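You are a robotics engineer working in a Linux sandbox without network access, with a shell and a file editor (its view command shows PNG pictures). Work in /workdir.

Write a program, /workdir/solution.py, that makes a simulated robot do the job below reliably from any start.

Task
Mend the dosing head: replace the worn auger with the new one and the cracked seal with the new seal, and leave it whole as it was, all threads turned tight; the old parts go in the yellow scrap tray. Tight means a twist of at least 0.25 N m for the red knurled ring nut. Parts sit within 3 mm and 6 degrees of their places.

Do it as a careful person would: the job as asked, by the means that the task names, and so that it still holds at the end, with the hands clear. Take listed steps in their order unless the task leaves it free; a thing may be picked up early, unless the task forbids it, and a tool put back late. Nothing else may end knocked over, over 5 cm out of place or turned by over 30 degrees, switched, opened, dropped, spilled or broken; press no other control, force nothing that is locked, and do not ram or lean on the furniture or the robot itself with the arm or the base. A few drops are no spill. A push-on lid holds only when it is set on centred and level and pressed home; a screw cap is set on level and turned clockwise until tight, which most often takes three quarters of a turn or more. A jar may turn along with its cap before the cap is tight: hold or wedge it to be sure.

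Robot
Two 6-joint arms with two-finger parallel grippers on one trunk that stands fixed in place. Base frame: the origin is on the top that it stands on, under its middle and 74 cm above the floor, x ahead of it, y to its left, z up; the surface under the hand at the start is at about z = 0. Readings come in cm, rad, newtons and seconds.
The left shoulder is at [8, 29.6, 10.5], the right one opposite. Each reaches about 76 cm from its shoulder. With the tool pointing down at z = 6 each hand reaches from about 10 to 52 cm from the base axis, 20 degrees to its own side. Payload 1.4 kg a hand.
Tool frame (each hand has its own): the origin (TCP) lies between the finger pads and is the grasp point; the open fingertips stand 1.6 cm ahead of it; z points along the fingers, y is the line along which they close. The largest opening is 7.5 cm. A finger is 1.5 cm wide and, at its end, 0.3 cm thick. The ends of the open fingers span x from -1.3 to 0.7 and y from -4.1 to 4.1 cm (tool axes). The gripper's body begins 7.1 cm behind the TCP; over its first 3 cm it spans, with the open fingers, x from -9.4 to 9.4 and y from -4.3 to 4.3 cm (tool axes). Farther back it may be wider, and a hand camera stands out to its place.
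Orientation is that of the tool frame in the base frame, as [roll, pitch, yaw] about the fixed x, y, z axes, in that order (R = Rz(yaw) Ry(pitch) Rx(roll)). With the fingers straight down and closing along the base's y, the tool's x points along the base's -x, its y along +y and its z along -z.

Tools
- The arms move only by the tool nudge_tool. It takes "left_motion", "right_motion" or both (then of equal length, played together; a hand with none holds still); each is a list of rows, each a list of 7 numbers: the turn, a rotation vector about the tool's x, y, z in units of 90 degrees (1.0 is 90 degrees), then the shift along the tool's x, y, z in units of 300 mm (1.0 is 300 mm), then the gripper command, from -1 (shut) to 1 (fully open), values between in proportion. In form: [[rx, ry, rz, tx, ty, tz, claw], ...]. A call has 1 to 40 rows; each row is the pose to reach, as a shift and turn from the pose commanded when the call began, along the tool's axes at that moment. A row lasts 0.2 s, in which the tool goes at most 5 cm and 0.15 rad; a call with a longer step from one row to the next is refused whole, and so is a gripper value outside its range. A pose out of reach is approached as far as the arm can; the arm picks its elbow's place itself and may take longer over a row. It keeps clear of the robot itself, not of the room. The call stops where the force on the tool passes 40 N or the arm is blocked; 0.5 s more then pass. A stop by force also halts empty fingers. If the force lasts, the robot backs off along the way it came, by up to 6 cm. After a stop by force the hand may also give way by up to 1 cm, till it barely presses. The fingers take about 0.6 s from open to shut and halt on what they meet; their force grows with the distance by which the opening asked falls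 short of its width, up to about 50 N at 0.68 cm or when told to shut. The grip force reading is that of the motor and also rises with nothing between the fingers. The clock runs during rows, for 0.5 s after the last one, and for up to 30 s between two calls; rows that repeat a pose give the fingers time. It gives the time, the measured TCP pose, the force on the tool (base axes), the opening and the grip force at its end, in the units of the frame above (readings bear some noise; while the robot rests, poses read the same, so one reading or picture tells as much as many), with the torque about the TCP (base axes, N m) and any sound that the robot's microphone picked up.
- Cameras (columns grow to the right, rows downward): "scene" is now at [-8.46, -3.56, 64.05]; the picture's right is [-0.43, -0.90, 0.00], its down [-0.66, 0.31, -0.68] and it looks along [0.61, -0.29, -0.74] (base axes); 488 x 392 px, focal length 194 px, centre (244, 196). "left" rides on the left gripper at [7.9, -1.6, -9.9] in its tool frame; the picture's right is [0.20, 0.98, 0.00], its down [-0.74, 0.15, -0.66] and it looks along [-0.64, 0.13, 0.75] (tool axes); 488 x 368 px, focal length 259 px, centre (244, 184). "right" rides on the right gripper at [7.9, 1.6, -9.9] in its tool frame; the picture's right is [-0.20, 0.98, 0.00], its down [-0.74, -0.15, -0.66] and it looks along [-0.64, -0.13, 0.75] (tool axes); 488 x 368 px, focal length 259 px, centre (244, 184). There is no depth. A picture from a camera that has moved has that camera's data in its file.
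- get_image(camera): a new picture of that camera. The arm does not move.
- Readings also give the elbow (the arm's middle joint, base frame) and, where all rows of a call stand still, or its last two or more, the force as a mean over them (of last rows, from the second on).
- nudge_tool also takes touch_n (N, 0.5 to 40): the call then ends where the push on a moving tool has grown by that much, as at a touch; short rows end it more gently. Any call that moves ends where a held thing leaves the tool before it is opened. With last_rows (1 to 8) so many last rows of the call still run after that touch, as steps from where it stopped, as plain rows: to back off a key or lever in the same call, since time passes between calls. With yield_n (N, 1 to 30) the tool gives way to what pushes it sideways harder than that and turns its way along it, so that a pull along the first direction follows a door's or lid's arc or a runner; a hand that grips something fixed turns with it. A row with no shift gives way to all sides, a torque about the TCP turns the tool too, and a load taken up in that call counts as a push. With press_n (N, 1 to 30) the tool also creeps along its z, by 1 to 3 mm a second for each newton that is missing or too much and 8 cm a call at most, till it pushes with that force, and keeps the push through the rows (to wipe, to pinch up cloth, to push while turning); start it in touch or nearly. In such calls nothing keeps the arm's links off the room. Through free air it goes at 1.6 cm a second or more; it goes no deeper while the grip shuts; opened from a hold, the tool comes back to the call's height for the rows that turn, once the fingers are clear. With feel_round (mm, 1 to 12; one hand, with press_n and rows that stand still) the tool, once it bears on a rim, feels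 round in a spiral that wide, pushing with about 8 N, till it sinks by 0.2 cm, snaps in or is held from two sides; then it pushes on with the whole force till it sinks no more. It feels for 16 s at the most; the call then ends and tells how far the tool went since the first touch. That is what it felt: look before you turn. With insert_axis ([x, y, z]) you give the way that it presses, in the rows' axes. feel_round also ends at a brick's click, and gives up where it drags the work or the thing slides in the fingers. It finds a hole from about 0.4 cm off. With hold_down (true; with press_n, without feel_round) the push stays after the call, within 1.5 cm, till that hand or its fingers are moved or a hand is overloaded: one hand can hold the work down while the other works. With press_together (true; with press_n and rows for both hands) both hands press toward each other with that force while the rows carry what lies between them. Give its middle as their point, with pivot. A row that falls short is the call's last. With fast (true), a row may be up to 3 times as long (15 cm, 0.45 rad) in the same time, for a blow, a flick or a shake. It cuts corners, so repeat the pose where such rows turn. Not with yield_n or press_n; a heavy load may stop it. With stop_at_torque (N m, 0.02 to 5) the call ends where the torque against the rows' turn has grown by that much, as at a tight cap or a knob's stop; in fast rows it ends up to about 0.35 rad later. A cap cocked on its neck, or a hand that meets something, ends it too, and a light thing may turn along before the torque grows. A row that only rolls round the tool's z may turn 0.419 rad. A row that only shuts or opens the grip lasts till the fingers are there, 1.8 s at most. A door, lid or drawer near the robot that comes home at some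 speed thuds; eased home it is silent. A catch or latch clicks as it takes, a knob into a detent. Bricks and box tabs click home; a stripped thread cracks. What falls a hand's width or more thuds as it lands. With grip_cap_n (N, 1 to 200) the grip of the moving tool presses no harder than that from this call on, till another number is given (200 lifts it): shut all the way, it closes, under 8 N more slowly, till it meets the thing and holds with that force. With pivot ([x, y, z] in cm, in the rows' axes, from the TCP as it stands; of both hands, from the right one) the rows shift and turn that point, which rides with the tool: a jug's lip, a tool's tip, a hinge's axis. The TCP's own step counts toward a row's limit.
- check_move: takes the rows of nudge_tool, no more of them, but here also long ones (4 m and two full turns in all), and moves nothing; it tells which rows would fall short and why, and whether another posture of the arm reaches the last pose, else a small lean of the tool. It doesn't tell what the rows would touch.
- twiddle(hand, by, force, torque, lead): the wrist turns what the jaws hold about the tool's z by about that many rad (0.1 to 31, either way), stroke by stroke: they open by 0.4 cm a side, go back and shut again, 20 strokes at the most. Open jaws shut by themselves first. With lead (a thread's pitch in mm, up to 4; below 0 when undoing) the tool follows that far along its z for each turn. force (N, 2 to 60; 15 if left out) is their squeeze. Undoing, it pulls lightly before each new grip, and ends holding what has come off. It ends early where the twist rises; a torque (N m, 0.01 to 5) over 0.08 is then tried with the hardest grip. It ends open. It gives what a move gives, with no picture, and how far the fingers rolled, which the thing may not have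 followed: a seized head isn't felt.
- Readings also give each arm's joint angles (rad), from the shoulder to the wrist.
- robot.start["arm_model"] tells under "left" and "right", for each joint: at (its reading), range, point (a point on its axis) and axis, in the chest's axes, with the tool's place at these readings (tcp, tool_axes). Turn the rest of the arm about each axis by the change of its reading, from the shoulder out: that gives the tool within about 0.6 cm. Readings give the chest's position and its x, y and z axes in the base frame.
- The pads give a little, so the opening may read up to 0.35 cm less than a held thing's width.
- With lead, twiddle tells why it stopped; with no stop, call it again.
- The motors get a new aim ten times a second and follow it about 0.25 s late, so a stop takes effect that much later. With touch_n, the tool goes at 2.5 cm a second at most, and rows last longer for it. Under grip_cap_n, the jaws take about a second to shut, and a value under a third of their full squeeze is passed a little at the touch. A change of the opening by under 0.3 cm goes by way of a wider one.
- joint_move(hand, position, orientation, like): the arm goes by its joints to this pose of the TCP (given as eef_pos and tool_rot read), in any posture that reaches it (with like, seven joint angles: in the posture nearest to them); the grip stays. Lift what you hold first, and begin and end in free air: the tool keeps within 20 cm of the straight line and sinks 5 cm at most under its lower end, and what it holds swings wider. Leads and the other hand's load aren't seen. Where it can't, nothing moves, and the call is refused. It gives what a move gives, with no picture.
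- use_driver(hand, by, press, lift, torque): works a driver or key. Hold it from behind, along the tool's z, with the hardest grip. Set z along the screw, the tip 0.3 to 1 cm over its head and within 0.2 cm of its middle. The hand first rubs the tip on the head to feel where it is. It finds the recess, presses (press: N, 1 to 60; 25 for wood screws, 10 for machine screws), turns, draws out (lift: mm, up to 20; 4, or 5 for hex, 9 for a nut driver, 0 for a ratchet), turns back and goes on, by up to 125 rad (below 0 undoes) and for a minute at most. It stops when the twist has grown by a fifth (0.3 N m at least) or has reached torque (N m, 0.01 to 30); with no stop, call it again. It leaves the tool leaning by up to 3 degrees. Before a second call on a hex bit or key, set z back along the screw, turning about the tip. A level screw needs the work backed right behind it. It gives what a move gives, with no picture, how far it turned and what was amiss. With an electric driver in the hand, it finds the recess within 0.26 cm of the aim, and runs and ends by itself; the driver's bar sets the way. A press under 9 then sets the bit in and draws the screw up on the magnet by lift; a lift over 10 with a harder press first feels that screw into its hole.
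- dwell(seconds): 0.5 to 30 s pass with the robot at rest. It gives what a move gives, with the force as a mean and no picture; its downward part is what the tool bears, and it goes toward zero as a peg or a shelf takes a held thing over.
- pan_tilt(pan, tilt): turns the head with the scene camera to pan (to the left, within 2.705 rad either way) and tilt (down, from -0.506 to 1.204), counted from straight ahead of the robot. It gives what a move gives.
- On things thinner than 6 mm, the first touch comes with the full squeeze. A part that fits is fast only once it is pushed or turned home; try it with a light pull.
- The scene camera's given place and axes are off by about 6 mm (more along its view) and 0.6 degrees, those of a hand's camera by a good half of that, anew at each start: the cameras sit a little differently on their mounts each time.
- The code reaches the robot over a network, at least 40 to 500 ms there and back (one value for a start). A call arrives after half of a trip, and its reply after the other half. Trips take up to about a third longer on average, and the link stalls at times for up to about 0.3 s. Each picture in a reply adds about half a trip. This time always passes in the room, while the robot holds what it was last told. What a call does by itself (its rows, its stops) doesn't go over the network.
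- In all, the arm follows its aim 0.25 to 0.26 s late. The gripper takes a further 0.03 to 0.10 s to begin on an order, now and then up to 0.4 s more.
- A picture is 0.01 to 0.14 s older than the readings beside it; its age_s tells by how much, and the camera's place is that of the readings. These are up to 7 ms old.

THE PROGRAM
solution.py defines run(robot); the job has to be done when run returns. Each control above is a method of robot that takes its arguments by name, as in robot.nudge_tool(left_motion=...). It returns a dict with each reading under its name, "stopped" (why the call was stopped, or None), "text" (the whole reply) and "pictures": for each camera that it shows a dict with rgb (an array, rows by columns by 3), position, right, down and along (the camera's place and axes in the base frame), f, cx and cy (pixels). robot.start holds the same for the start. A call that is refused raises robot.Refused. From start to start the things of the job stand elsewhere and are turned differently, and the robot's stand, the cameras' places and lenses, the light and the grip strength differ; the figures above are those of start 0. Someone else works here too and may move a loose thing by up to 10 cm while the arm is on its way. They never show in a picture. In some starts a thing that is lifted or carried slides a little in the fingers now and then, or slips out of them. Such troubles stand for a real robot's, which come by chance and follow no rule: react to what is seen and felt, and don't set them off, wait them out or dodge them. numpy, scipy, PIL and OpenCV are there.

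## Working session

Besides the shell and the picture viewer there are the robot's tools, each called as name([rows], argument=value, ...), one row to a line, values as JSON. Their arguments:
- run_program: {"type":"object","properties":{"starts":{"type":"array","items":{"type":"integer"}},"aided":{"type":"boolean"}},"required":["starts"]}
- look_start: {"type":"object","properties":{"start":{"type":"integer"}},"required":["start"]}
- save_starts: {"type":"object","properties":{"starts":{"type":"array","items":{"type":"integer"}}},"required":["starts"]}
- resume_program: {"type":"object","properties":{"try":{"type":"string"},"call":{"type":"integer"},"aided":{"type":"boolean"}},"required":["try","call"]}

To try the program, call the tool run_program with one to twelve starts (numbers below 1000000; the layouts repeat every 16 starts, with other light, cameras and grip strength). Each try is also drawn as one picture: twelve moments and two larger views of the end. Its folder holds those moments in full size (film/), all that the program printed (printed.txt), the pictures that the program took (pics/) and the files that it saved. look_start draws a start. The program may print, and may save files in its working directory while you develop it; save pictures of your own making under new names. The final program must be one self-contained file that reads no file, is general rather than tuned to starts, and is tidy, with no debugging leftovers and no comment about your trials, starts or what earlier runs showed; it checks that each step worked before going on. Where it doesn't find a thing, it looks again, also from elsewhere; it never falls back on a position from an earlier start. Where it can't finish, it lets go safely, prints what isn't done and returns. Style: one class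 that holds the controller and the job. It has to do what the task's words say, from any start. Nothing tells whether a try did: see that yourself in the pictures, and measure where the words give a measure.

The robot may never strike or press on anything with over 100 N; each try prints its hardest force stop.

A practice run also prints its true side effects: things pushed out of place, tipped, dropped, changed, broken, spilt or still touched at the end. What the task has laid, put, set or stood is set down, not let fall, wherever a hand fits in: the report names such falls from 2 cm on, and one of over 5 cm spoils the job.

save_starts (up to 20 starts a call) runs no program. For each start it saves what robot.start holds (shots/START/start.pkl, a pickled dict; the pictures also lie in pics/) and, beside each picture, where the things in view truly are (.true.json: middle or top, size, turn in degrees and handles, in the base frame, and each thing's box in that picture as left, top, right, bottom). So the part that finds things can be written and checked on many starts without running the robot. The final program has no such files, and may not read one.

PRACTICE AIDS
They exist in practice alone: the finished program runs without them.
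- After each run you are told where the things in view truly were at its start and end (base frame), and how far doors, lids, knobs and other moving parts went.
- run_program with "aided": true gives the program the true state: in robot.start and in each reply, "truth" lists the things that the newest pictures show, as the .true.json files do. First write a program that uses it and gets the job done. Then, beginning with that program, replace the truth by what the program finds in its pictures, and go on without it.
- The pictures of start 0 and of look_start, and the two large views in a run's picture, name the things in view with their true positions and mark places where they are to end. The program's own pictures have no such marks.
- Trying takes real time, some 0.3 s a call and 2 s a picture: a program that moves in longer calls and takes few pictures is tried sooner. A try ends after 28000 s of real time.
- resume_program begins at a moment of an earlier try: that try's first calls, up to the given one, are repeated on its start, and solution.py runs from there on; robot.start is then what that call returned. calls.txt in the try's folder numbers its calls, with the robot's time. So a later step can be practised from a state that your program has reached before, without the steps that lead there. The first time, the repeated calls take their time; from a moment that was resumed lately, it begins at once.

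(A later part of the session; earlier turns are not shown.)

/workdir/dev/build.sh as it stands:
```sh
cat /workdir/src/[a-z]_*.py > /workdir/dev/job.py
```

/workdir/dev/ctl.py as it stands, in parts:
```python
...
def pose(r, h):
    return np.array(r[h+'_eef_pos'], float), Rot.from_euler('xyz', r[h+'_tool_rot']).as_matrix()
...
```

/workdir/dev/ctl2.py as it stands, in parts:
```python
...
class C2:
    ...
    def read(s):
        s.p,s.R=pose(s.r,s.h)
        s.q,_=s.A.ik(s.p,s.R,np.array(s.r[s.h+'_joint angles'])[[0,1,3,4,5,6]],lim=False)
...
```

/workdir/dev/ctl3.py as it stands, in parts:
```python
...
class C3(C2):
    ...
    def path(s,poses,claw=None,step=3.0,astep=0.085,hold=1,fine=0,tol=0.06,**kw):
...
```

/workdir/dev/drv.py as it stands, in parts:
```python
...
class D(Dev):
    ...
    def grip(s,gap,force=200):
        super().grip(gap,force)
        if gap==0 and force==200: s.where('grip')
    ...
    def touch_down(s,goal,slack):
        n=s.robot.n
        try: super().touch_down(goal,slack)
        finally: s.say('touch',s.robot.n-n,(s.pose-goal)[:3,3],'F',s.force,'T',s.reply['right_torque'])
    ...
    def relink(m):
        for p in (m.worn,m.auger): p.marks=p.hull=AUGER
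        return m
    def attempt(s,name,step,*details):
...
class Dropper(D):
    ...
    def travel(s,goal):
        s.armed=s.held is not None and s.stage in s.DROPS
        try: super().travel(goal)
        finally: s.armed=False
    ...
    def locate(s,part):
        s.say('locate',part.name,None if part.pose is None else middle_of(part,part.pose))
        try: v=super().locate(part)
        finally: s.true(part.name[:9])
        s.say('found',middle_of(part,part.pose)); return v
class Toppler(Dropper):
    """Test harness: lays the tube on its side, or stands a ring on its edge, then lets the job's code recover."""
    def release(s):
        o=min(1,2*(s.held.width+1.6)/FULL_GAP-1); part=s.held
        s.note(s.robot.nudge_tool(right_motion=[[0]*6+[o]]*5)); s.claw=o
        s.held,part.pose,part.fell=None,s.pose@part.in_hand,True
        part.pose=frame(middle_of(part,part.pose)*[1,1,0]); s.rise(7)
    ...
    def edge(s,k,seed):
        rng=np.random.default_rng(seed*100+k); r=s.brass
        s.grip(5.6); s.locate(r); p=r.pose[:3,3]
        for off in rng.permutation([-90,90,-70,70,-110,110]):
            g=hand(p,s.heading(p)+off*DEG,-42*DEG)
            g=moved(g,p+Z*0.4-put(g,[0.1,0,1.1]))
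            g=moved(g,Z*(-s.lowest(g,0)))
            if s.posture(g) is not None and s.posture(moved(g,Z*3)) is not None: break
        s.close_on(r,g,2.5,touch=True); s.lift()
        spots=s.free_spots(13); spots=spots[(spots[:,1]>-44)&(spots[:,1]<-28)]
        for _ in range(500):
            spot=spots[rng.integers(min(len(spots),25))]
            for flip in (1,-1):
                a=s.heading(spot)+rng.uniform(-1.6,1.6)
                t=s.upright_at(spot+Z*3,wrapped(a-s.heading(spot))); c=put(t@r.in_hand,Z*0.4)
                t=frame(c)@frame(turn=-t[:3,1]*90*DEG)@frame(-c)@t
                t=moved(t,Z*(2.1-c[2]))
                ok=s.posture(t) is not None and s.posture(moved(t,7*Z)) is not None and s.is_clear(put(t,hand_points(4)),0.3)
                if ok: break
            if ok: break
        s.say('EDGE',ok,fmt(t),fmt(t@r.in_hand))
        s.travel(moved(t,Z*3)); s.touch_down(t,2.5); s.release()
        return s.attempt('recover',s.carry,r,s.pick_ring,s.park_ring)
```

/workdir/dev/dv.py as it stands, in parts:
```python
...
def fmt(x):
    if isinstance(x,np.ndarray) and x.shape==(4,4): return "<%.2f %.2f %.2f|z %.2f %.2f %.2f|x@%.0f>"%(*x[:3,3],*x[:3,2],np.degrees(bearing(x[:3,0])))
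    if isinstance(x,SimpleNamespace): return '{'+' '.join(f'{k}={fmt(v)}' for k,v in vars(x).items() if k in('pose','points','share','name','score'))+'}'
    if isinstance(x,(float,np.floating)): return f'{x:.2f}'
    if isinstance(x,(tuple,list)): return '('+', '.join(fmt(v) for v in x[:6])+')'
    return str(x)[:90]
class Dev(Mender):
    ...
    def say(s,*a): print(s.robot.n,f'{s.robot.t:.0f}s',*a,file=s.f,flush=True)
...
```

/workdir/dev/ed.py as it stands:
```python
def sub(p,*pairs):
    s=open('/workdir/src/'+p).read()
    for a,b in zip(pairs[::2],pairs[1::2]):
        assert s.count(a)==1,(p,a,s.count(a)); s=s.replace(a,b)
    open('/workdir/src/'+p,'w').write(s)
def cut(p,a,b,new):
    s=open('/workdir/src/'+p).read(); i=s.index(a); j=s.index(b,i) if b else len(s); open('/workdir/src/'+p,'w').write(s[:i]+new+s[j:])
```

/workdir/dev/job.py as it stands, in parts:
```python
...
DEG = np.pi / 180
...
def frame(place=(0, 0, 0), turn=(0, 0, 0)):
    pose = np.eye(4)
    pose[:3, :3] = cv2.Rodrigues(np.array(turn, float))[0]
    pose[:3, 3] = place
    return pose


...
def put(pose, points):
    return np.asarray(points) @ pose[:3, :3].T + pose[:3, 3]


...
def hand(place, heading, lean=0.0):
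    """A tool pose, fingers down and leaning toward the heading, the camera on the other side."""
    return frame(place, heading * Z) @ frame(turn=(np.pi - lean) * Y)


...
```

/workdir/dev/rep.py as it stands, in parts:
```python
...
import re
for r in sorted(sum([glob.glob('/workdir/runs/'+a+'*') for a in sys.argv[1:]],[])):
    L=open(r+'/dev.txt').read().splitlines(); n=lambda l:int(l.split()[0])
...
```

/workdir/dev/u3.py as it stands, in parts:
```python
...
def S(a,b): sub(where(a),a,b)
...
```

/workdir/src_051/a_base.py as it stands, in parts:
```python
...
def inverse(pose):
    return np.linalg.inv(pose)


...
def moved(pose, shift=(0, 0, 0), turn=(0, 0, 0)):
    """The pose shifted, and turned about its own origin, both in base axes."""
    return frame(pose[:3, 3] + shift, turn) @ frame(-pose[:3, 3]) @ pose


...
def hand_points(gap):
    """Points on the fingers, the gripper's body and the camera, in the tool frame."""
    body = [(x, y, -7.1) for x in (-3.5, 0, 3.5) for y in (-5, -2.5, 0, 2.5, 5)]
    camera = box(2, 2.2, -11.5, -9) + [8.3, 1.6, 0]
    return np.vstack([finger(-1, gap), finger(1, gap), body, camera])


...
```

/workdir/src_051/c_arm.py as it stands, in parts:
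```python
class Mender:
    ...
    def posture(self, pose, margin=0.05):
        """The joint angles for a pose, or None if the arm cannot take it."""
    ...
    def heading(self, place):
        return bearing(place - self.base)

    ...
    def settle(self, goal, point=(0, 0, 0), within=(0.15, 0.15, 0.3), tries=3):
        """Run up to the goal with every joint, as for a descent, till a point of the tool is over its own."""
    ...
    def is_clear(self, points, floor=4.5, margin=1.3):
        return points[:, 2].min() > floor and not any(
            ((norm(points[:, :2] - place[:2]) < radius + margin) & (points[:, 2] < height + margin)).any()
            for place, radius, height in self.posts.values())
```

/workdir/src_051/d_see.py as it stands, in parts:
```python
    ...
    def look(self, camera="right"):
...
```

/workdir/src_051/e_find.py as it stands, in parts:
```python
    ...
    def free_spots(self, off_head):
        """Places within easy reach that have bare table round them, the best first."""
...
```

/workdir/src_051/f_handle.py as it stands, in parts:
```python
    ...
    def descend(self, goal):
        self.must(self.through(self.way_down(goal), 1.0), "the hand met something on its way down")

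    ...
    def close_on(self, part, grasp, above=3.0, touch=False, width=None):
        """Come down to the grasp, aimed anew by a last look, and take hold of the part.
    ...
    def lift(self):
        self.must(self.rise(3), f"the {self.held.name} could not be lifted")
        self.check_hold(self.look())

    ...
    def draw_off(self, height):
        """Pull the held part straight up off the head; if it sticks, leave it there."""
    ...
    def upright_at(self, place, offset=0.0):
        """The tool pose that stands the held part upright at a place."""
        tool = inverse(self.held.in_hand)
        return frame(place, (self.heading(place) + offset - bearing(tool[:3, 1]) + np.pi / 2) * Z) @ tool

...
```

resume_program(try="052_start81", call=122, aided=true)

```text
start 81: the program crashed; ended at 224 s after 11 calls; force stops 0; side effects: none; picture: runs/053_start81/film.png
truly, at the start (base frame, cm): new seal middle [53.7, -20.7, 0.4], turned 38.0 degrees; dosing tube middle [33.6, -20.2, 10.4], turned -45.0 degrees; new auger middle [39.4, -30.9, 1.0], turned -164.0 degrees; red knurled ring nut middle [33.6, -20.2, 6.1], turned -45.0 degrees; yellow scrap tray top [18.7, -4.6, 0.4], turned -45.0 degrees; nail brush middle [38.9, 29.0, 1.7], turned -53.0 degrees; auger holder middle [49.5, -28.3, 1.3], turned -45.0 degrees; torch middle [26.2, 38.9, 2.2], turned -31.0 degrees; leaflet middle [59.4, -4.1, 13.3], turned -41.0 degrees; yellow scrap tray middle [18.7, -4.6, 1.8], turned -45.0 degrees
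truly, at the end (base frame, cm): new seal middle [53.7, -20.7, 0.4], turned 38.0 degrees; brass backing ring middle [26.1, -44.8, 0.4], turned -110.0 degrees; dosing tube middle [31.1, -35.6, 3.6], turned -78.0 degrees; new auger middle [39.4, -30.9, 1.0], turned -164.0 degrees; red knurled ring nut middle [31.0, -35.6, 1.7], turned 67.0 degrees; worn auger middle [17.9, -2.0, 1.3], turned -42.0 degrees; cracked seal middle [33.6, -20.2, 5.6], turned -44.0 degrees; yellow scrap tray top [18.7, -4.6, 0.4], turned -45.0 degrees; nail brush middle [38.9, 29.0, 1.7], turned -53.0 degrees; torch middle [26.2, 38.9, 2.2], turned -31.0 degrees; auger holder middle [49.5, -28.3, 1.3], turned -45.0 degrees; leaflet middle [59.4, -4.1, 13.3], turned -41.0 degrees; yellow scrap tray middle [18.7, -4.6, 1.8], turned -45.0 degrees
Traceback (most recent call last):
  File "solution.py", line 6, in run
    all(m.edge(k,1) for k in range(4))
    ~~~^^^^^^^^^^^^^^^^^^^^^^^^^^^^^^^
  File "solution.py", line 6, in <genexpr>
    all(m.edge(k,1) for k in range(4))
        ~~~~~~^^^^^
  File "/workdir/dev/drv.py", line 94, in edge
    s.close_on(r,g,2.5,touch=True); s.lift()
    ~~~~~~~~~~^^^^^^^^^^^^^^^^^^^^
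  File "/workdir/dev/job.py", line 1017, in close_on
    raise Setback(f"the fingers did not get hold of the {part.name}")
job.Setback: the fingers did not get hold of the brass ring
```

```bash
cd /workdir && cut -c1-200 runs/053_start81/dev.txt | head -80
```

```text
123 207s locate brass ring [ 24.5  -44.98   0.4 ]
125 209s found [ 24.62 -45.16   0.6 ]
131 221s touch 3 [ 0.04 -0.03  0.38] F [-1.9 -0.2  5.7] T [-0.77, 0.01, -0.17]
133 224s grip <24.58 -45.62 2.98|z 0.22 0.63 -0.74|x@71> F [-0.16 -0.32  3.09] T [-0.26, 0.09, 0.01] gap 0.0
```

```bash
cd /workdir && sed -i 's/g=hand(p,s.heading(p)+off\*DEG,-42\*DEG)/g=hand(p,s.heading(p)+off*DEG,45*DEG)/; s/frame(turn=-t\[:3,1\]\*90\*DEG)/frame(turn=t[:3,1]*90*DEG)/' dev/drv.py && python - <<'E'
import sys; sys.path.insert(0,'/workdir/dev')
from job import *
t=hand([30,-30,3],0,45*DEG); print((frame(turn=t[:3,1]*90*DEG)@t)[:3,2])
E
```

```text
[-0.70710678  0.         -0.70710678]
```

resume_program(try="052_start81", call=122, aided=true)

```text
start 81: the program crashed; ended at 214 s after 5 calls; force stops 0; side effects: none; picture: runs/054_start81/film.png
truly, at the start (base frame, cm): new seal middle [53.7, -20.7, 0.4], turned 38.0 degrees; dosing tube middle [33.6, -20.2, 10.4], turned -45.0 degrees; new auger middle [39.4, -30.9, 1.0], turned -164.0 degrees; red knurled ring nut middle [33.6, -20.2, 6.1], turned -45.0 degrees; yellow scrap tray top [18.7, -4.6, 0.4], turned -45.0 degrees; nail brush middle [38.9, 29.0, 1.7], turned -53.0 degrees; auger holder middle [49.5, -28.3, 1.3], turned -45.0 degrees; torch middle [26.2, 38.9, 2.2], turned -31.0 degrees; leaflet middle [59.4, -4.1, 13.3], turned -41.0 degrees; yellow scrap tray middle [18.7, -4.6, 1.8], turned -45.0 degrees
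truly, at the end (base frame, cm): new seal middle [53.7, -20.7, 0.4], turned 38.0 degrees; brass backing ring middle [26.6, -44.9, 0.4], turned -102.0 degrees; dosing tube middle [31.1, -35.6, 3.6], turned -78.0 degrees; new auger middle [39.4, -30.9, 1.0], turned -164.0 degrees; red knurled ring nut middle [31.0, -35.6, 1.7], turned 67.0 degrees; worn auger middle [17.9, -2.0, 1.3], turned -42.0 degrees; cracked seal middle [33.6, -20.2, 5.6], turned -44.0 degrees; yellow scrap tray top [18.7, -4.6, 0.4], turned -45.0 degrees; nail brush middle [38.9, 29.0, 1.7], turned -53.0 degrees; torch middle [26.2, 38.9, 2.2], turned -31.0 degrees; auger holder middle [49.5, -28.3, 1.3], turned -45.0 degrees; leaflet middle [59.4, -4.1, 13.3], turned -41.0 degrees; yellow scrap tray middle [18.7, -4.6, 1.8], turned -45.0 degrees
Traceback (most recent call last):
  File "solution.py", line 6, in run
    all(m.edge(k,1) for k in range(4))
    ~~~^^^^^^^^^^^^^^^^^^^^^^^^^^^^^^^
  File "solution.py", line 6, in <genexpr>
    all(m.edge(k,1) for k in range(4))
        ~~~~~~^^^^^
  File "/workdir/dev/drv.py", line 94, in edge
    s.close_on(r,g,2.5,touch=True); s.lift()
    ~~~~~~~~~~^^^^^^^^^^^^^^^^^^^^
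  File "/workdir/dev/job.py", line 1005, in close_on
    raise Setback(f"the {part.name} is no longer where it was")
job.Setback: the brass ring is no longer where it was
```

```bash
cd /workdir && cut -c1-200 runs/054_start81/dev.txt | head -80
```

```text
123 206s locate brass ring [ 24.5  -44.98   0.4 ]
125 208s found [ 24.61 -45.08   0.68]
```

```bash
cd /workdir && python - <<'E'
p='/workdir/dev/drv.py'; t=open(p).read()
t=t.replace("s.close_on(r,g,2.5,touch=True); s.lift()","s.say('G',fmt(g)); s.travel(moved(g,Z*2.5)); s.look(); s.touch_down(g,2); r.in_hand=inverse(s.pose)@frame(p*[1,1,0]); r.in_hand[1,3]=0; s.grip(0); s.held=r; s.posts.pop(r.name,None); s.lift()")
t=t.replace("g=hand(p,s.heading(p)+off*DEG,45*DEG)","g=hand(p,s.heading(p)+off*DEG,38*DEG)")
open(p,'w').write(t)
E
```

```text
(no output)
```

resume_program(try="052_start81", call=122, aided=true)

```text
start 81: the program crashed; ended at 305 s after 49 calls; force stops 0; side effects: dh ring is still touched; picture: runs/055_start81/film.png
truly, at the start (base frame, cm): new seal middle [53.7, -20.7, 0.4], turned 38.0 degrees; dosing tube middle [33.6, -20.2, 10.4], turned -45.0 degrees; new auger middle [39.4, -30.9, 1.0], turned -164.0 degrees; red knurled ring nut middle [33.6, -20.2, 6.1], turned -45.0 degrees; yellow scrap tray top [18.7, -4.6, 0.4], turned -45.0 degrees; nail brush middle [38.9, 29.0, 1.7], turned -53.0 degrees; auger holder middle [49.5, -28.3, 1.3], turned -45.0 degrees; torch middle [26.2, 38.9, 2.2], turned -31.0 degrees; leaflet middle [59.4, -4.1, 13.3], turned -41.0 degrees; yellow scrap tray middle [18.7, -4.6, 1.8], turned -45.0 degrees
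truly, at the end (base frame, cm): new seal middle [53.7, -20.7, 0.4], turned 38.0 degrees; brass backing ring middle [26.5, -44.9, 3.1], turned -161.0 degrees; dosing tube middle [31.1, -35.6, 3.6], turned -78.0 degrees; new auger middle [39.4, -30.9, 1.0], turned -164.0 degrees; red knurled ring nut middle [31.0, -35.6, 1.7], turned 67.0 degrees; worn auger middle [17.9, -2.0, 1.3], turned -42.0 degrees; cracked seal middle [33.6, -20.2, 5.6], turned -44.0 degrees; yellow scrap tray top [18.7, -4.6, 0.4], turned -45.0 degrees; nail brush middle [38.9, 29.0, 1.7], turned -53.0 degrees; torch middle [26.2, 38.9, 2.2], turned -31.0 degrees; auger holder middle [49.5, -28.3, 1.3], turned -45.0 degrees; leaflet middle [59.4, -4.1, 13.3], turned -41.0 degrees; yellow scrap tray middle [18.7, -4.6, 1.8], turned -45.0 degrees
Traceback (most recent call last):
  File "solution.py", line 6, in run
    all(m.edge(k,1) for k in range(4))
    ~~~^^^^^^^^^^^^^^^^^^^^^^^^^^^^^^^
  File "solution.py", line 6, in <genexpr>
    all(m.edge(k,1) for k in range(4))
        ~~~~~~^^^^^
  File "/workdir/dev/drv.py", line 107, in edge
    s.travel(moved(t,Z*3)); s.touch_down(t,2.5); s.release()
    ~~~~~~~~^^^^^^^^^^^^^^
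  File "/workdir/dev/drv.py", line 52, in travel
    try: super().travel(goal)
         ~~~~~~~~~~~~~~^^^^^^
  File "/workdir/dev/job.py", line 605, in travel
    raise Setback("a pose is out of reach")
job.Setback: a pose is out of reach
```

```bash
cd /workdir && cut -c1-200 runs/055_start81/dev.txt | head -80
```

```text
123 206s locate brass ring [ 24.5  -44.98   0.4 ]
125 208s found [ 24.62 -45.09   0.63]
125 208s G <24.81 -44.52 1.72|z -0.20 -0.58 -0.79|x@71>
130 219s touch 3 [-0.02  0.04  0.21] F [ 0.1  1.4 10.2] T [0.06, 0.2, -0.24]
132 221s grip <24.81 -44.50 1.97|z -0.20 -0.58 -0.79|x@71> F [-0.93  0.88  5.09] T [0.03, -0.03, -0.03] gap 4.07
134 223s hold False <0.70 0.00 1.90|z -0.62 -0.00 -0.79|x@75> -> <0.70 0.00 1.90|z -0.62 -0.00 -0.79|x@75>
134 223s EDGE False <43.58 -41.95 2.73|z 0.22 0.76 -0.62|x@74> <44.11 -40.10 2.10|z -0.28 -0.96 0.00|x@-16>
136 246s touch 1 [ 0.12 -0.13  1.91] F [-2.6 -1.   7.4] T [-0.92, 0.07, -0.3]
139 252s locate brass ring [ 44.08 -40.64   0.4 ]
141 258s found [ 45.83 -38.45   0.91]
141 258s roomiest -> (5.66, <45.98 -38.48 2.11|z 0.00 -0.00 -1.00|x@168>)
148 268s touch 4 [-0.06  0.14 -0.13] F [-1.2 -0.5  6. ] T [-0.12, 0.0, 0.05]
150 271s grip <45.78 -38.25 2.03|z -0.00 0.00 -1.00|x@168> F [ 0.36 -0.85  3.56] T [0.01, 0.08, 0.01] gap 4.06
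152 272s hold True <0.06 0.00 1.56|z 0.03 0.00 -1.00|x@168> -> <0.04 -0.01 1.56|z 0.03 0.00 -1.00|x@168>
156 282s touch 3 [ 0.06 -0.07  0.38] F [-0.4 -1.1 10.6] T [-0.06, -0.08, 0.01]
156 282s let go brass ring <24.62 -45.09 1.93|z -0.03 0.02 -1.00|x@141> F [-0.4 -1.1 10.6] T [-0.06, -0.08, 0.01] gap 4.04
159 286s SAVED 21
160 287s locate brass ring [ 24.5  -44.98   0.4 ]
162 289s found [ 24.54 -45.21   0.62]
162 289s G <24.16 -45.68 1.72|z 0.39 0.48 -0.79|x@-129>
167 300s touch 3 [ 0.07 -0.05  0.32] F [-2.1 -2.1  9.7] T [-0.12, -0.12, -0.06]
169 303s grip <24.25 -45.74 2.07|z 0.40 0.47 -0.79|x@-129> F [-0.84 -0.57  4.79] T [0.03, 0.01, 0.01] gap 4.0
171 305s hold True <0.79 0.00 1.97|z -0.62 -0.00 -0.79|x@-123> -> <0.47 -0.01 1.97|z -0.62 -0.01 -0.79|x@-123>
171 305s EDGE False <35.82 -44.67 2.94|z -0.44 0.65 -0.62|x@124> <34.78 -43.15 2.10|z 0.56 -0.83 0.00|x@-146>
```

```bash
cd /workdir && cat >> dev/drv.py <<'E'
    def edge2(s,r,seed):
        rng=np.random.default_rng(seed)
        s.grip(5.6); s.locate(r); p=r.pose[:3,3]
        g=hand(p,s.heading(p),55*DEG); g=moved(g,p+Z*0.55-put(g,[0.1,0,0.9]))
        s.travel(moved(g,Z*4)); s.descend(g); s.settle(g,within=(0.3,0.3,0.15)); r.in_hand=inverse(s.pose)@r.pose; r.in_hand[1,3]=0; s.grip(0); s.held=r; s.draw_off(3)
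        spots=s.free_spots(13); spots=spots[(spots[:,1]>-46)&(spots[:,1]<-26)]
        for _ in range(500):
            spot=spots[rng.integers(min(len(spots),25))]
            t=s.upright_at(spot+Z*3,rng.uniform(-2.5,2.5)); c=put(t@r.in_hand,Z*0.4)
            t=frame(c)@frame(turn=t[:3,1]*90*DEG)@frame(-c)@t; t=moved(t,Z*(2.1-c[2]))
            ok=s.posture(t) is not None and s.posture(moved(t,4*Z)) is not None and s.is_clear(put(t,hand_points(4)),0.0)
            if ok: break
        s.say('EDGE',ok,fmt(t),fmt(t@r.in_hand))
        s.travel(moved(t,Z*3)); s.touch_down(t,2.5); s.release()
        return s.attempt('recover',s.carry,r,s.pick_ring,s.park_ring)
E
cat > solution.py <<'E'
import sys; sys.path.insert(0, '/workdir/dev')
from drv import *
def run(robot):
    R='/workdir/runs/'
    m=Toppler(robot,R+'052_start81/state_3.pkl').relink(); m.stage=20; job.TRIES=5
    try: m.edge2(m.brass,1) and m.edge2(m.cracked,2)
    except Setback as e: print('harness',e)
E
```

```text
(no output)
```

resume_program(try="052_start81", call=106, aided=true)

```text
start 81: the program ran to its end; ended at 322 s after 66 calls; force stops 0; side effects: none; picture: runs/056_start81/film.png
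truly, at the start (base frame, cm): new seal middle [53.7, -20.7, 0.4], turned 38.0 degrees; dosing tube middle [33.6, -20.2, 10.4], turned -45.0 degrees; new auger middle [39.4, -30.9, 1.0], turned -164.0 degrees; red knurled ring nut middle [33.6, -20.2, 6.1], turned -45.0 degrees; yellow scrap tray top [18.7, -4.6, 0.4], turned -45.0 degrees; nail brush middle [38.9, 29.0, 1.7], turned -53.0 degrees; auger holder middle [49.5, -28.3, 1.3], turned -45.0 degrees; torch middle [26.2, 38.9, 2.2], turned -31.0 degrees; leaflet middle [59.4, -4.1, 13.3], turned -41.0 degrees; yellow scrap tray middle [18.7, -4.6, 1.8], turned -45.0 degrees
truly, at the end (base frame, cm): new seal middle [53.7, -20.7, 0.4], turned 38.0 degrees; brass backing ring middle [36.7, -46.4, 2.1], turned 139.0 degrees; dosing tube middle [31.1, -35.6, 3.6], turned -78.0 degrees; new auger middle [39.4, -30.9, 1.0], turned -164.0 degrees; red knurled ring nut middle [31.0, -35.6, 1.7], turned 67.0 degrees; worn auger middle [17.9, -2.0, 1.3], turned -42.0 degrees; cracked seal middle [37.2, -45.8, 2.1], turned 139.0 degrees; yellow scrap tray top [18.7, -4.6, 0.4], turned -45.0 degrees; nail brush middle [38.9, 29.0, 1.7], turned -53.0 degrees; torch middle [26.2, 38.9, 2.2], turned -31.0 degrees; auger holder middle [49.5, -28.3, 1.3], turned -45.0 degrees; leaflet middle [59.4, -4.1, 13.3], turned -41.0 degrees; yellow scrap tray middle [18.7, -4.6, 1.8], turned -45.0 degrees
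Trying to recover: the fingers did not get hold of the brass ring
Trying to recover: the fingers did not get hold of the brass ring
Trying to recover: the fingers did not get hold of the brass ring
Trying to recover: the fingers did not get hold of the brass ring
Trying to recover: the fingers did not get hold of the brass ring
```

```bash
cd /workdir && cut -c1-200 runs/056_start81/dev.txt | head -80
```

```text
107 180s locate brass ring [ 31.82 -20.33   6.4 ]
109 183s found [ 31.63 -20.58   6.69]
112 191s grip <30.94 -20.68 7.50|z 0.77 0.29 -0.57|x@-160> F [-3.98 -1.61  5.13] T [-0.14, 0.05, -0.02] gap 4.01
114 194s EDGE True <36.00 -45.61 2.79|z 0.36 0.45 -0.82|x@52> <36.75 -44.67 2.10|z -0.62 -0.79 0.00|x@142>
116 205s touch 1 [0.1  0.13 0.82] F [-0.8  0.   3.7] T [0.0, 0.1, -0.01]
119 210s locate brass ring [ 36.69 -44.9    0.4 ]
121 216s found [ 36.69 -44.98   2.19]
122 218s roomiest -> (3.03, <36.69 -44.98 3.00|z 0.00 -0.00 -1.00|x@142>)
127 231s grip <36.78 -45.08 2.93|z 0.00 0.01 -1.00|x@142> F [-0.72  0.1   3.51] T [0.05, -0.04, 0.01] gap 1.56
127 231s SETBACK Setback the fingers did not get hold of the brass ring ['pick_ring', 'pick_edgewise', 'close_on']
131 236s locate brass ring [ 36.61 -45.42   2.11]
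133 240s found [ 36.29 -45.07   2.07]
134 241s roomiest -> (3.02, <36.29 -45.07 3.00|z 0.00 -0.00 -1.00|x@141>)
139 256s grip <36.13 -45.38 2.97|z 0.00 0.00 -1.00|x@141> F [-0.34 -0.02  3.84] T [0.02, 0.01, 0.02] gap 1.53
139 256s SETBACK Setback the fingers did not get hold of the brass ring ['pick_ring', 'pick_edgewise', 'close_on']
142 260s locate brass ring [ 36.1  -45.48   2.06]
144 262s found [ 35.59 -45.81   2.11]
145 264s roomiest -> (3.06, <35.59 -45.81 3.00|z 0.00 -0.00 -1.00|x@139>)
149 275s grip <35.95 -45.75 2.93|z 0.01 -0.01 -1.00|x@139> F [ 0.23 -0.96  4.75] T [0.04, 0.04, 0.0] gap 1.54
149 275s SETBACK Setback the fingers did not get hold of the brass ring ['pick_ring', 'pick_edgewise', 'close_on']
152 280s locate brass ring [ 35.72 -45.72   2.13]
154 282s found [ 35.32 -45.8    2.17]
155 284s roomiest -> (3.05, <35.32 -45.80 3.00|z 0.00 -0.00 -1.00|x@139>)
160 297s grip <35.13 -45.95 2.71|z -0.01 0.01 -1.00|x@139> F [-1.    0.33  2.56] T [0.01, 0.0, 0.01] gap 1.56
160 297s SETBACK Setback the fingers did not get hold of the brass ring ['pick_ring', 'pick_edgewise', 'close_on']
163 301s locate brass ring [ 35.22 -46.14   2.19]
165 305s found [ 34.89 -46.08   2.1 ]
166 307s roomiest -> (3.04, <34.89 -46.08 3.00|z 0.19 -0.17 -0.97|x@139>)
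170 319s grip <35.12 -46.65 3.22|z 0.22 -0.17 -0.96|x@139> F [0.72 0.17 4.37] T [0.06, 0.0, -0.01] gap 1.54
170 319s SETBACK Setback the fingers did not get hold of the brass ring ['pick_ring', 'pick_edgewise', 'close_on']
```

```bash
cd /workdir && sed -i 's/g=moved(g,p+Z\*0.55-put(g,\[0.1,0,0.9\]))/g=moved(g,p+Z*0.55-put(g,[0.1,0,0.9])); g=moved(g,Z*(s.seated(r)[2,3]+0.3-s.lowest(g,0)))/' dev/drv.py
```

```text
(no output)
```

resume_program(try="052_start81", call=106, aided=true)

```text
start 81: the program ran to its end; ended at 321 s after 66 calls; force stops 0; side effects: none; picture: runs/057_start81/film.png
truly, at the start (base frame, cm): new seal middle [53.7, -20.7, 0.4], turned 38.0 degrees; dosing tube middle [33.6, -20.2, 10.4], turned -45.0 degrees; new auger middle [39.4, -30.9, 1.0], turned -164.0 degrees; red knurled ring nut middle [33.6, -20.2, 6.1], turned -45.0 degrees; yellow scrap tray top [18.7, -4.6, 0.4], turned -45.0 degrees; nail brush middle [38.9, 29.0, 1.7], turned -53.0 degrees; auger holder middle [49.5, -28.3, 1.3], turned -45.0 degrees; torch middle [26.2, 38.9, 2.2], turned -31.0 degrees; leaflet middle [59.4, -4.1, 13.3], turned -41.0 degrees; yellow scrap tray middle [18.7, -4.6, 1.8], turned -45.0 degrees
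truly, at the end (base frame, cm): new seal middle [53.7, -20.7, 0.4], turned 38.0 degrees; brass backing ring middle [36.1, -46.7, 2.1], turned 138.0 degrees; dosing tube middle [31.1, -35.6, 3.6], turned -78.0 degrees; new auger middle [39.4, -30.9, 1.0], turned -164.0 degrees; red knurled ring nut middle [31.0, -35.6, 1.7], turned 67.0 degrees; worn auger middle [17.9, -2.0, 1.3], turned -42.0 degrees; cracked seal middle [36.7, -46.1, 2.1], turned 138.0 degrees; yellow scrap tray top [18.7, -4.6, 0.4], turned -45.0 degrees; nail brush middle [38.9, 29.0, 1.7], turned -53.0 degrees; torch middle [26.2, 38.9, 2.2], turned -31.0 degrees; auger holder middle [49.5, -28.3, 1.3], turned -45.0 degrees; leaflet middle [59.4, -4.1, 13.3], turned -41.0 degrees; yellow scrap tray middle [18.7, -4.6, 1.8], turned -45.0 degrees
Trying to recover: the fingers did not get hold of the brass ring
Trying to recover: the fingers did not get hold of the brass ring
Trying to recover: the fingers did not get hold of the brass ring
Trying to recover: the fingers did not get hold of the brass ring
Trying to recover: the fingers did not get hold of the brass ring
```

```bash
cd /workdir && cut -c1-200 runs/057_start81/dev.txt | head -80
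```

```text
107 180s locate brass ring [ 31.82 -20.33   6.4 ]
109 183s found [ 31.62 -20.58   6.69]
113 192s grip <30.94 -20.68 7.65|z 0.77 0.29 -0.57|x@-160> F [-3.45 -1.32  3.93] T [-0.08, 0.0, 0.04] gap 4.02
115 196s EDGE True <35.82 -45.86 2.76|z 0.35 0.46 -0.82|x@52> <36.75 -44.67 2.10|z -0.62 -0.78 0.00|x@141>
117 207s touch 1 [-0.02  0.11  0.92] F [-1.2  0.2  3.9] T [-0.01, 0.08, -0.01]
120 212s locate brass ring [ 36.63 -44.99   0.4 ]
122 218s found [ 36.51 -44.97   2.19]
123 220s roomiest -> (3.00, <36.51 -44.97 3.00|z 0.00 -0.00 -1.00|x@141>)
127 231s grip <36.56 -45.38 3.02|z 0.01 0.00 -1.00|x@141> F [-0.03  0.25  4.01] T [-0.03, 0.06, -0.03] gap 1.56
127 231s SETBACK Setback the fingers did not get hold of the brass ring ['pick_ring', 'pick_edgewise', 'close_on']
130 235s locate brass ring [ 36.42 -45.33   2.16]
132 239s found [ 35.95 -45.17   2.09]
133 240s roomiest -> (2.96, <35.95 -45.17 3.00|z 0.00 -0.00 -1.00|x@141>)
137 252s grip <35.90 -45.66 2.92|z 0.01 -0.01 -1.00|x@141> F [-0.58  1.2   3.38] T [-0.03, -0.03, -0.04] gap 1.57
137 252s SETBACK Setback the fingers did not get hold of the brass ring ['pick_ring', 'pick_edgewise', 'close_on']
140 257s locate brass ring [ 35.77 -45.51   2.04]
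142 259s found [ 35.27 -45.8    2.12]
143 261s roomiest -> (3.08, <35.27 -45.80 3.00|z 0.00 -0.00 -1.00|x@140>)
147 272s grip <35.62 -45.91 2.91|z 0.01 -0.01 -1.00|x@140> F [-1.06  0.36  3.48] T [0.08, -0.01, -0.04] gap 1.51
147 272s SETBACK Setback the fingers did not get hold of the brass ring ['pick_ring', 'pick_edgewise', 'close_on']
150 276s locate brass ring [ 35.43 -45.79   2.16]
152 278s found [ 34.95 -45.98   2.18]
153 280s roomiest -> (3.03, <34.95 -45.98 3.00|z 0.00 -0.00 -1.00|x@139>)
159 295s grip <34.85 -46.31 3.01|z -0.00 -0.00 -1.00|x@139> F [-0.39 -0.44  3.39] T [0.03, -0.03, 0.04] gap 1.54
159 295s SETBACK Setback the fingers did not get hold of the brass ring ['pick_ring', 'pick_edgewise', 'close_on']
162 300s locate brass ring [ 34.89 -46.28   2.24]
164 303s found [ 34.6  -46.51   2.12]
165 305s roomiest -> (3.00, <34.60 -46.51 3.00|z 0.20 -0.17 -0.97|x@139>)
169 317s grip <34.72 -47.14 3.04|z 0.21 -0.17 -0.96|x@139> F [0.38 0.71 3.1 ] T [0.03, -0.02, -0.01] gap 1.51
169 317s SETBACK Setback the fingers did not get hold of the brass ring ['pick_ring', 'pick_edgewise', 'close_on']
```

```bash
cd /workdir && sed -i 's/s.seated(r)\[2,3\]+0.3-s.lowest(g,0)/s.seated(r)[2,3]+0.62-s.lowest(g,0)/' dev/drv.py
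```

```text
(no output)
```

resume_program(try="052_start81", call=106, aided=true)

```text
start 81: the program ran to its end; ended at 381 s after 104 calls; force stops 0; side effects: none; picture: runs/058_start81/film.png
truly, at the start (base frame, cm): new seal middle [53.7, -20.7, 0.4], turned 38.0 degrees; dosing tube middle [33.6, -20.2, 10.4], turned -45.0 degrees; new auger middle [39.4, -30.9, 1.0], turned -164.0 degrees; red knurled ring nut middle [33.6, -20.2, 6.1], turned -45.0 degrees; yellow scrap tray top [18.7, -4.6, 0.4], turned -45.0 degrees; nail brush middle [38.9, 29.0, 1.7], turned -53.0 degrees; auger holder middle [49.5, -28.3, 1.3], turned -45.0 degrees; torch middle [26.2, 38.9, 2.2], turned -31.0 degrees; leaflet middle [59.4, -4.1, 13.3], turned -41.0 degrees; yellow scrap tray middle [18.7, -4.6, 1.8], turned -45.0 degrees
truly, at the end (base frame, cm): new seal middle [53.7, -20.7, 0.4], turned 38.0 degrees; brass backing ring middle [26.6, -44.9, 0.4], turned -148.0 degrees; dosing tube middle [31.1, -35.6, 3.6], turned -78.0 degrees; new auger middle [39.4, -30.9, 1.0], turned -164.0 degrees; red knurled ring nut middle [31.0, -35.6, 1.7], turned 67.0 degrees; worn auger middle [17.9, -2.0, 1.3], turned -42.0 degrees; cracked seal middle [35.6, -44.8, 0.4], turned -122.0 degrees; yellow scrap tray top [18.7, -4.6, 0.4], turned -45.0 degrees; nail brush middle [38.9, 29.0, 1.7], turned -53.0 degrees; auger holder middle [50.4, -28.7, 1.3], turned -45.0 degrees; torch middle [26.2, 38.9, 2.2], turned -31.0 degrees; leaflet middle [59.4, -4.1, 13.3], turned -41.0 degrees; yellow scrap tray middle [18.7, -4.6, 1.8], turned -45.0 degrees
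Trying to recover: the brass ring stood on its edge
Trying to recover: the cracked seal stood on its edge
```

```bash
cd /workdir && cut -c1-170 runs/058_start81/dev.txt | head -50
```

```text
107 180s locate brass ring [ 31.82 -20.33   6.4 ]
109 183s found [ 31.62 -20.58   6.69]
112 190s grip <30.96 -20.64 8.22|z 0.77 0.29 -0.57|x@-160> F [-1.12 -0.83  2.68] T [-0.06, 0.08, 0.01] gap 4.01
114 194s EDGE True <35.58 -46.15 2.79|z 0.36 0.45 -0.82|x@52> <36.75 -44.67 2.10|z -0.62 -0.79 0.00|x@142>
116 205s touch 1 [0.2  0.05 0.83] F [-0.6  0.3  3.5] T [0.02, 0.08, -0.01]
119 210s locate brass ring [ 36.75 -44.97   0.4 ]
121 216s found [ 36.78 -44.95   2.14]
122 218s roomiest -> (3.02, <36.78 -44.95 3.00|z 0.00 -0.00 -1.00|x@142>)
127 226s grip <36.84 -45.10 3.04|z 0.00 -0.00 -1.00|x@142> F [-0.4  -0.25  2.46] T [0.04, 0.0, 0.03] gap 0.78
131 235s touch 3 [-0.19 -0.2   0.26] F [ 1.4 -0.4  5.3] T [-0.02, 0.01, 0.0]
131 235s let go brass ring <24.31 -45.18 2.66|z -0.41 -0.51 -0.76|x@141> F [ 1.4 -0.4  5.3] T [-0.02, 0.01, 0.0] gap 0.77
134 239s SETBACK Setback the brass ring stood on its edge ['pick_ring']
137 243s locate brass ring [ 24.5  -44.98   0.4 ]
139 247s found [ 24.85 -44.06   0.79]
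139 247s roomiest -> (5.63, <24.88 -44.21 1.99|z 0.00 -0.00 -1.00|x@98>)
146 260s touch 4 [-0.03 -0.11 -0.13] F [-0.6 -0.1  8.9] T [0.01, 0.03, 0.05]
148 263s grip <24.98 -44.11 1.94|z -0.00 0.00 -1.00|x@98> F [0.37 1.38 3.6 ] T [-0.02, 0.03, -0.07] gap 4.12
150 264s hold True <0.25 0.00 1.55|z 0.02 -0.00 -1.00|x@98> -> <0.17 -0.01 1.55|z 0.02 0.00 -1.00|x@98>
154 274s touch 3 [-0.05 -0.02  0.37] F [0.3 0.3 9.1] T [-0.11, -0.03, -0.02]
154 274s let go brass ring <24.62 -45.13 1.92|z -0.02 0.01 -1.00|x@141> F [0.3 0.3 9.1] T [-0.11, -0.03, -0.02] gap 4.12
157 278s SAVED 21
158 279s locate cracked seal [ 31.82 -20.33   5.6 ]
160 285s     T cracked seal [33.6, -20.2, 5.6] -44.0 0
160 285s found [ 31.77 -20.46   5.73]
165 297s grip <31.15 -20.56 7.38|z 0.77 0.28 -0.57|x@-160> F [-2.61 -1.64  3.33] T [0.04, 0.09, 0.04] gap 3.97
167 301s EDGE True <38.54 -38.84 2.68|z -0.18 -0.54 -0.82|x@-108> <37.88 -40.86 2.10|z 0.31 0.95 0.00|x@-18>
169 310s touch 1 [-0.04 -0.01  1.22] F [-1.7  2.   8.8] T [0.85, -0.51, 0.37]
172 315s locate cracked seal [ 38.08 -40.61   0.4 ]
174 321s     T cracked seal [39.9, -39.8, 2.1] -13.0 90
174 321s found [ 38.08 -40.25   2.19]
175 322s roomiest -> (2.97, <38.08 -40.25 3.00|z 0.00 -0.00 -1.00|x@167>)
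180 330s grip <37.96 -40.13 2.98|z -0.00 -0.00 -1.00|x@166> F [ 0.44 -0.6   2.29] T [0.04, 0.05, 0.03] gap 0.75
184 340s touch 3 [-0.04 -0.11  0.29] F [0.3 0.7 3.2] T [0.0, 0.04, -0.02]
184 340s let go cracked seal <33.46 -45.09 2.69|z -0.31 -0.57 -0.76|x@151> F [0.3 0.7 3.2] T [0.0, 0.04, -0.02] gap 0.73
187 344s SETBACK Setback the cracked seal stood on its edge ['pick_ring']
190 348s locate cracked seal [ 33.5  -44.98   0.4 ]
192 352s     T cracked seal [36.2, -43.3, 0.4] -59.0 180
192 352s found [ 34.38 -43.73   0.65]
192 352s roomiest -> (5.64, <34.50 -43.65 1.85|z 0.00 0.00 -1.00|x@-146>)
199 363s touch 4 [-0.15 -0.   -0.15] F [0.8 2.2 9.3] T [-0.12, -0.11, 0.02]
201 365s grip <34.31 -43.77 1.95|z 0.00 -0.00 -1.00|x@-146> F [1.13 0.59 5.52] T [-0.09, -0.03, 0.03] gap 4.0
203 367s hold True <0.01 0.00 1.57|z 0.02 0.00 -1.00|x@-146> -> <0.13 -0.00 1.57|z 0.02 0.00 -1.00|x@-146>
207 377s touch 3 [0.04 0.04 0.39] F [ 1.3 -0.2  8. ] T [-0.07, -0.06, -0.01]
207 377s let go cracked seal <33.69 -45.02 1.96|z -0.01 0.01 -1.00|x@151> F [ 1.3 -0.2  8. ] T [-0.07, -0.06, -0.01] gap 4.0
210 381s SAVED 22
```

```bash
cd /workdir/dev && python - <<'E'
from u3 import *
S('''"""Mend the dosing head with the right arm.

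''','''"""Mend the dosing head with the right arm.

The scene camera finds the head, and views of it calibrate the arm and its hand camera. The head
is then taken apart (ring nut with tube, worn auger, brass ring, cracked seal) and put together
with the new seal and the new auger. Each step is checked, by eye or by feel, and tried again if
it did not work.

''')
S("A picture that holds nothing to fit ends in a ValueError or an IndexError.","A picture that holds nothing to fit ends in a ValueError, an IndexError or a cv2.error.")
S("troubles = Setback, self.robot.Refused, ValueError, IndexError","troubles = Setback, self.robot.Refused, ValueError, IndexError, cv2.error")
E
cd /workdir && sh dev/build.sh && cp dev/job.py solution.py && wc -l solution.py && awk 'length>120' solution.py | wc -l && grep -n -i "truth\|open(\|pickle\|debug\|/workdir\|print(" solution.py; python -m pyflakes solution.py 2>&1 | head; python - <<'E'
import ast,re
src=open('/workdir/solution.py').read(); t=ast.parse(src)
names=[n.name for n in ast.walk(t) if isinstance(n,(ast.FunctionDef,ast.ClassDef))]+[x.id for n in t.body if isinstance(n,ast.Assign) for tg in n.targets for x in ast.walk(tg) if isinstance(x,ast.Name)]
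print('unused:',[n for n in names if len(re.findall(r'\b'+n+r'\b',src))<2])
E
cp solution.py dev/final_059.py
```

```text
1551 solution.py
0
1518:                print(f"Trying to {name}: {trouble}")
1547:        print("Not done: " + "; ".join(undone) if undone else "The dosing head is mended.")
python3.13: No module named pyflakes
unused: ['__init__']
```

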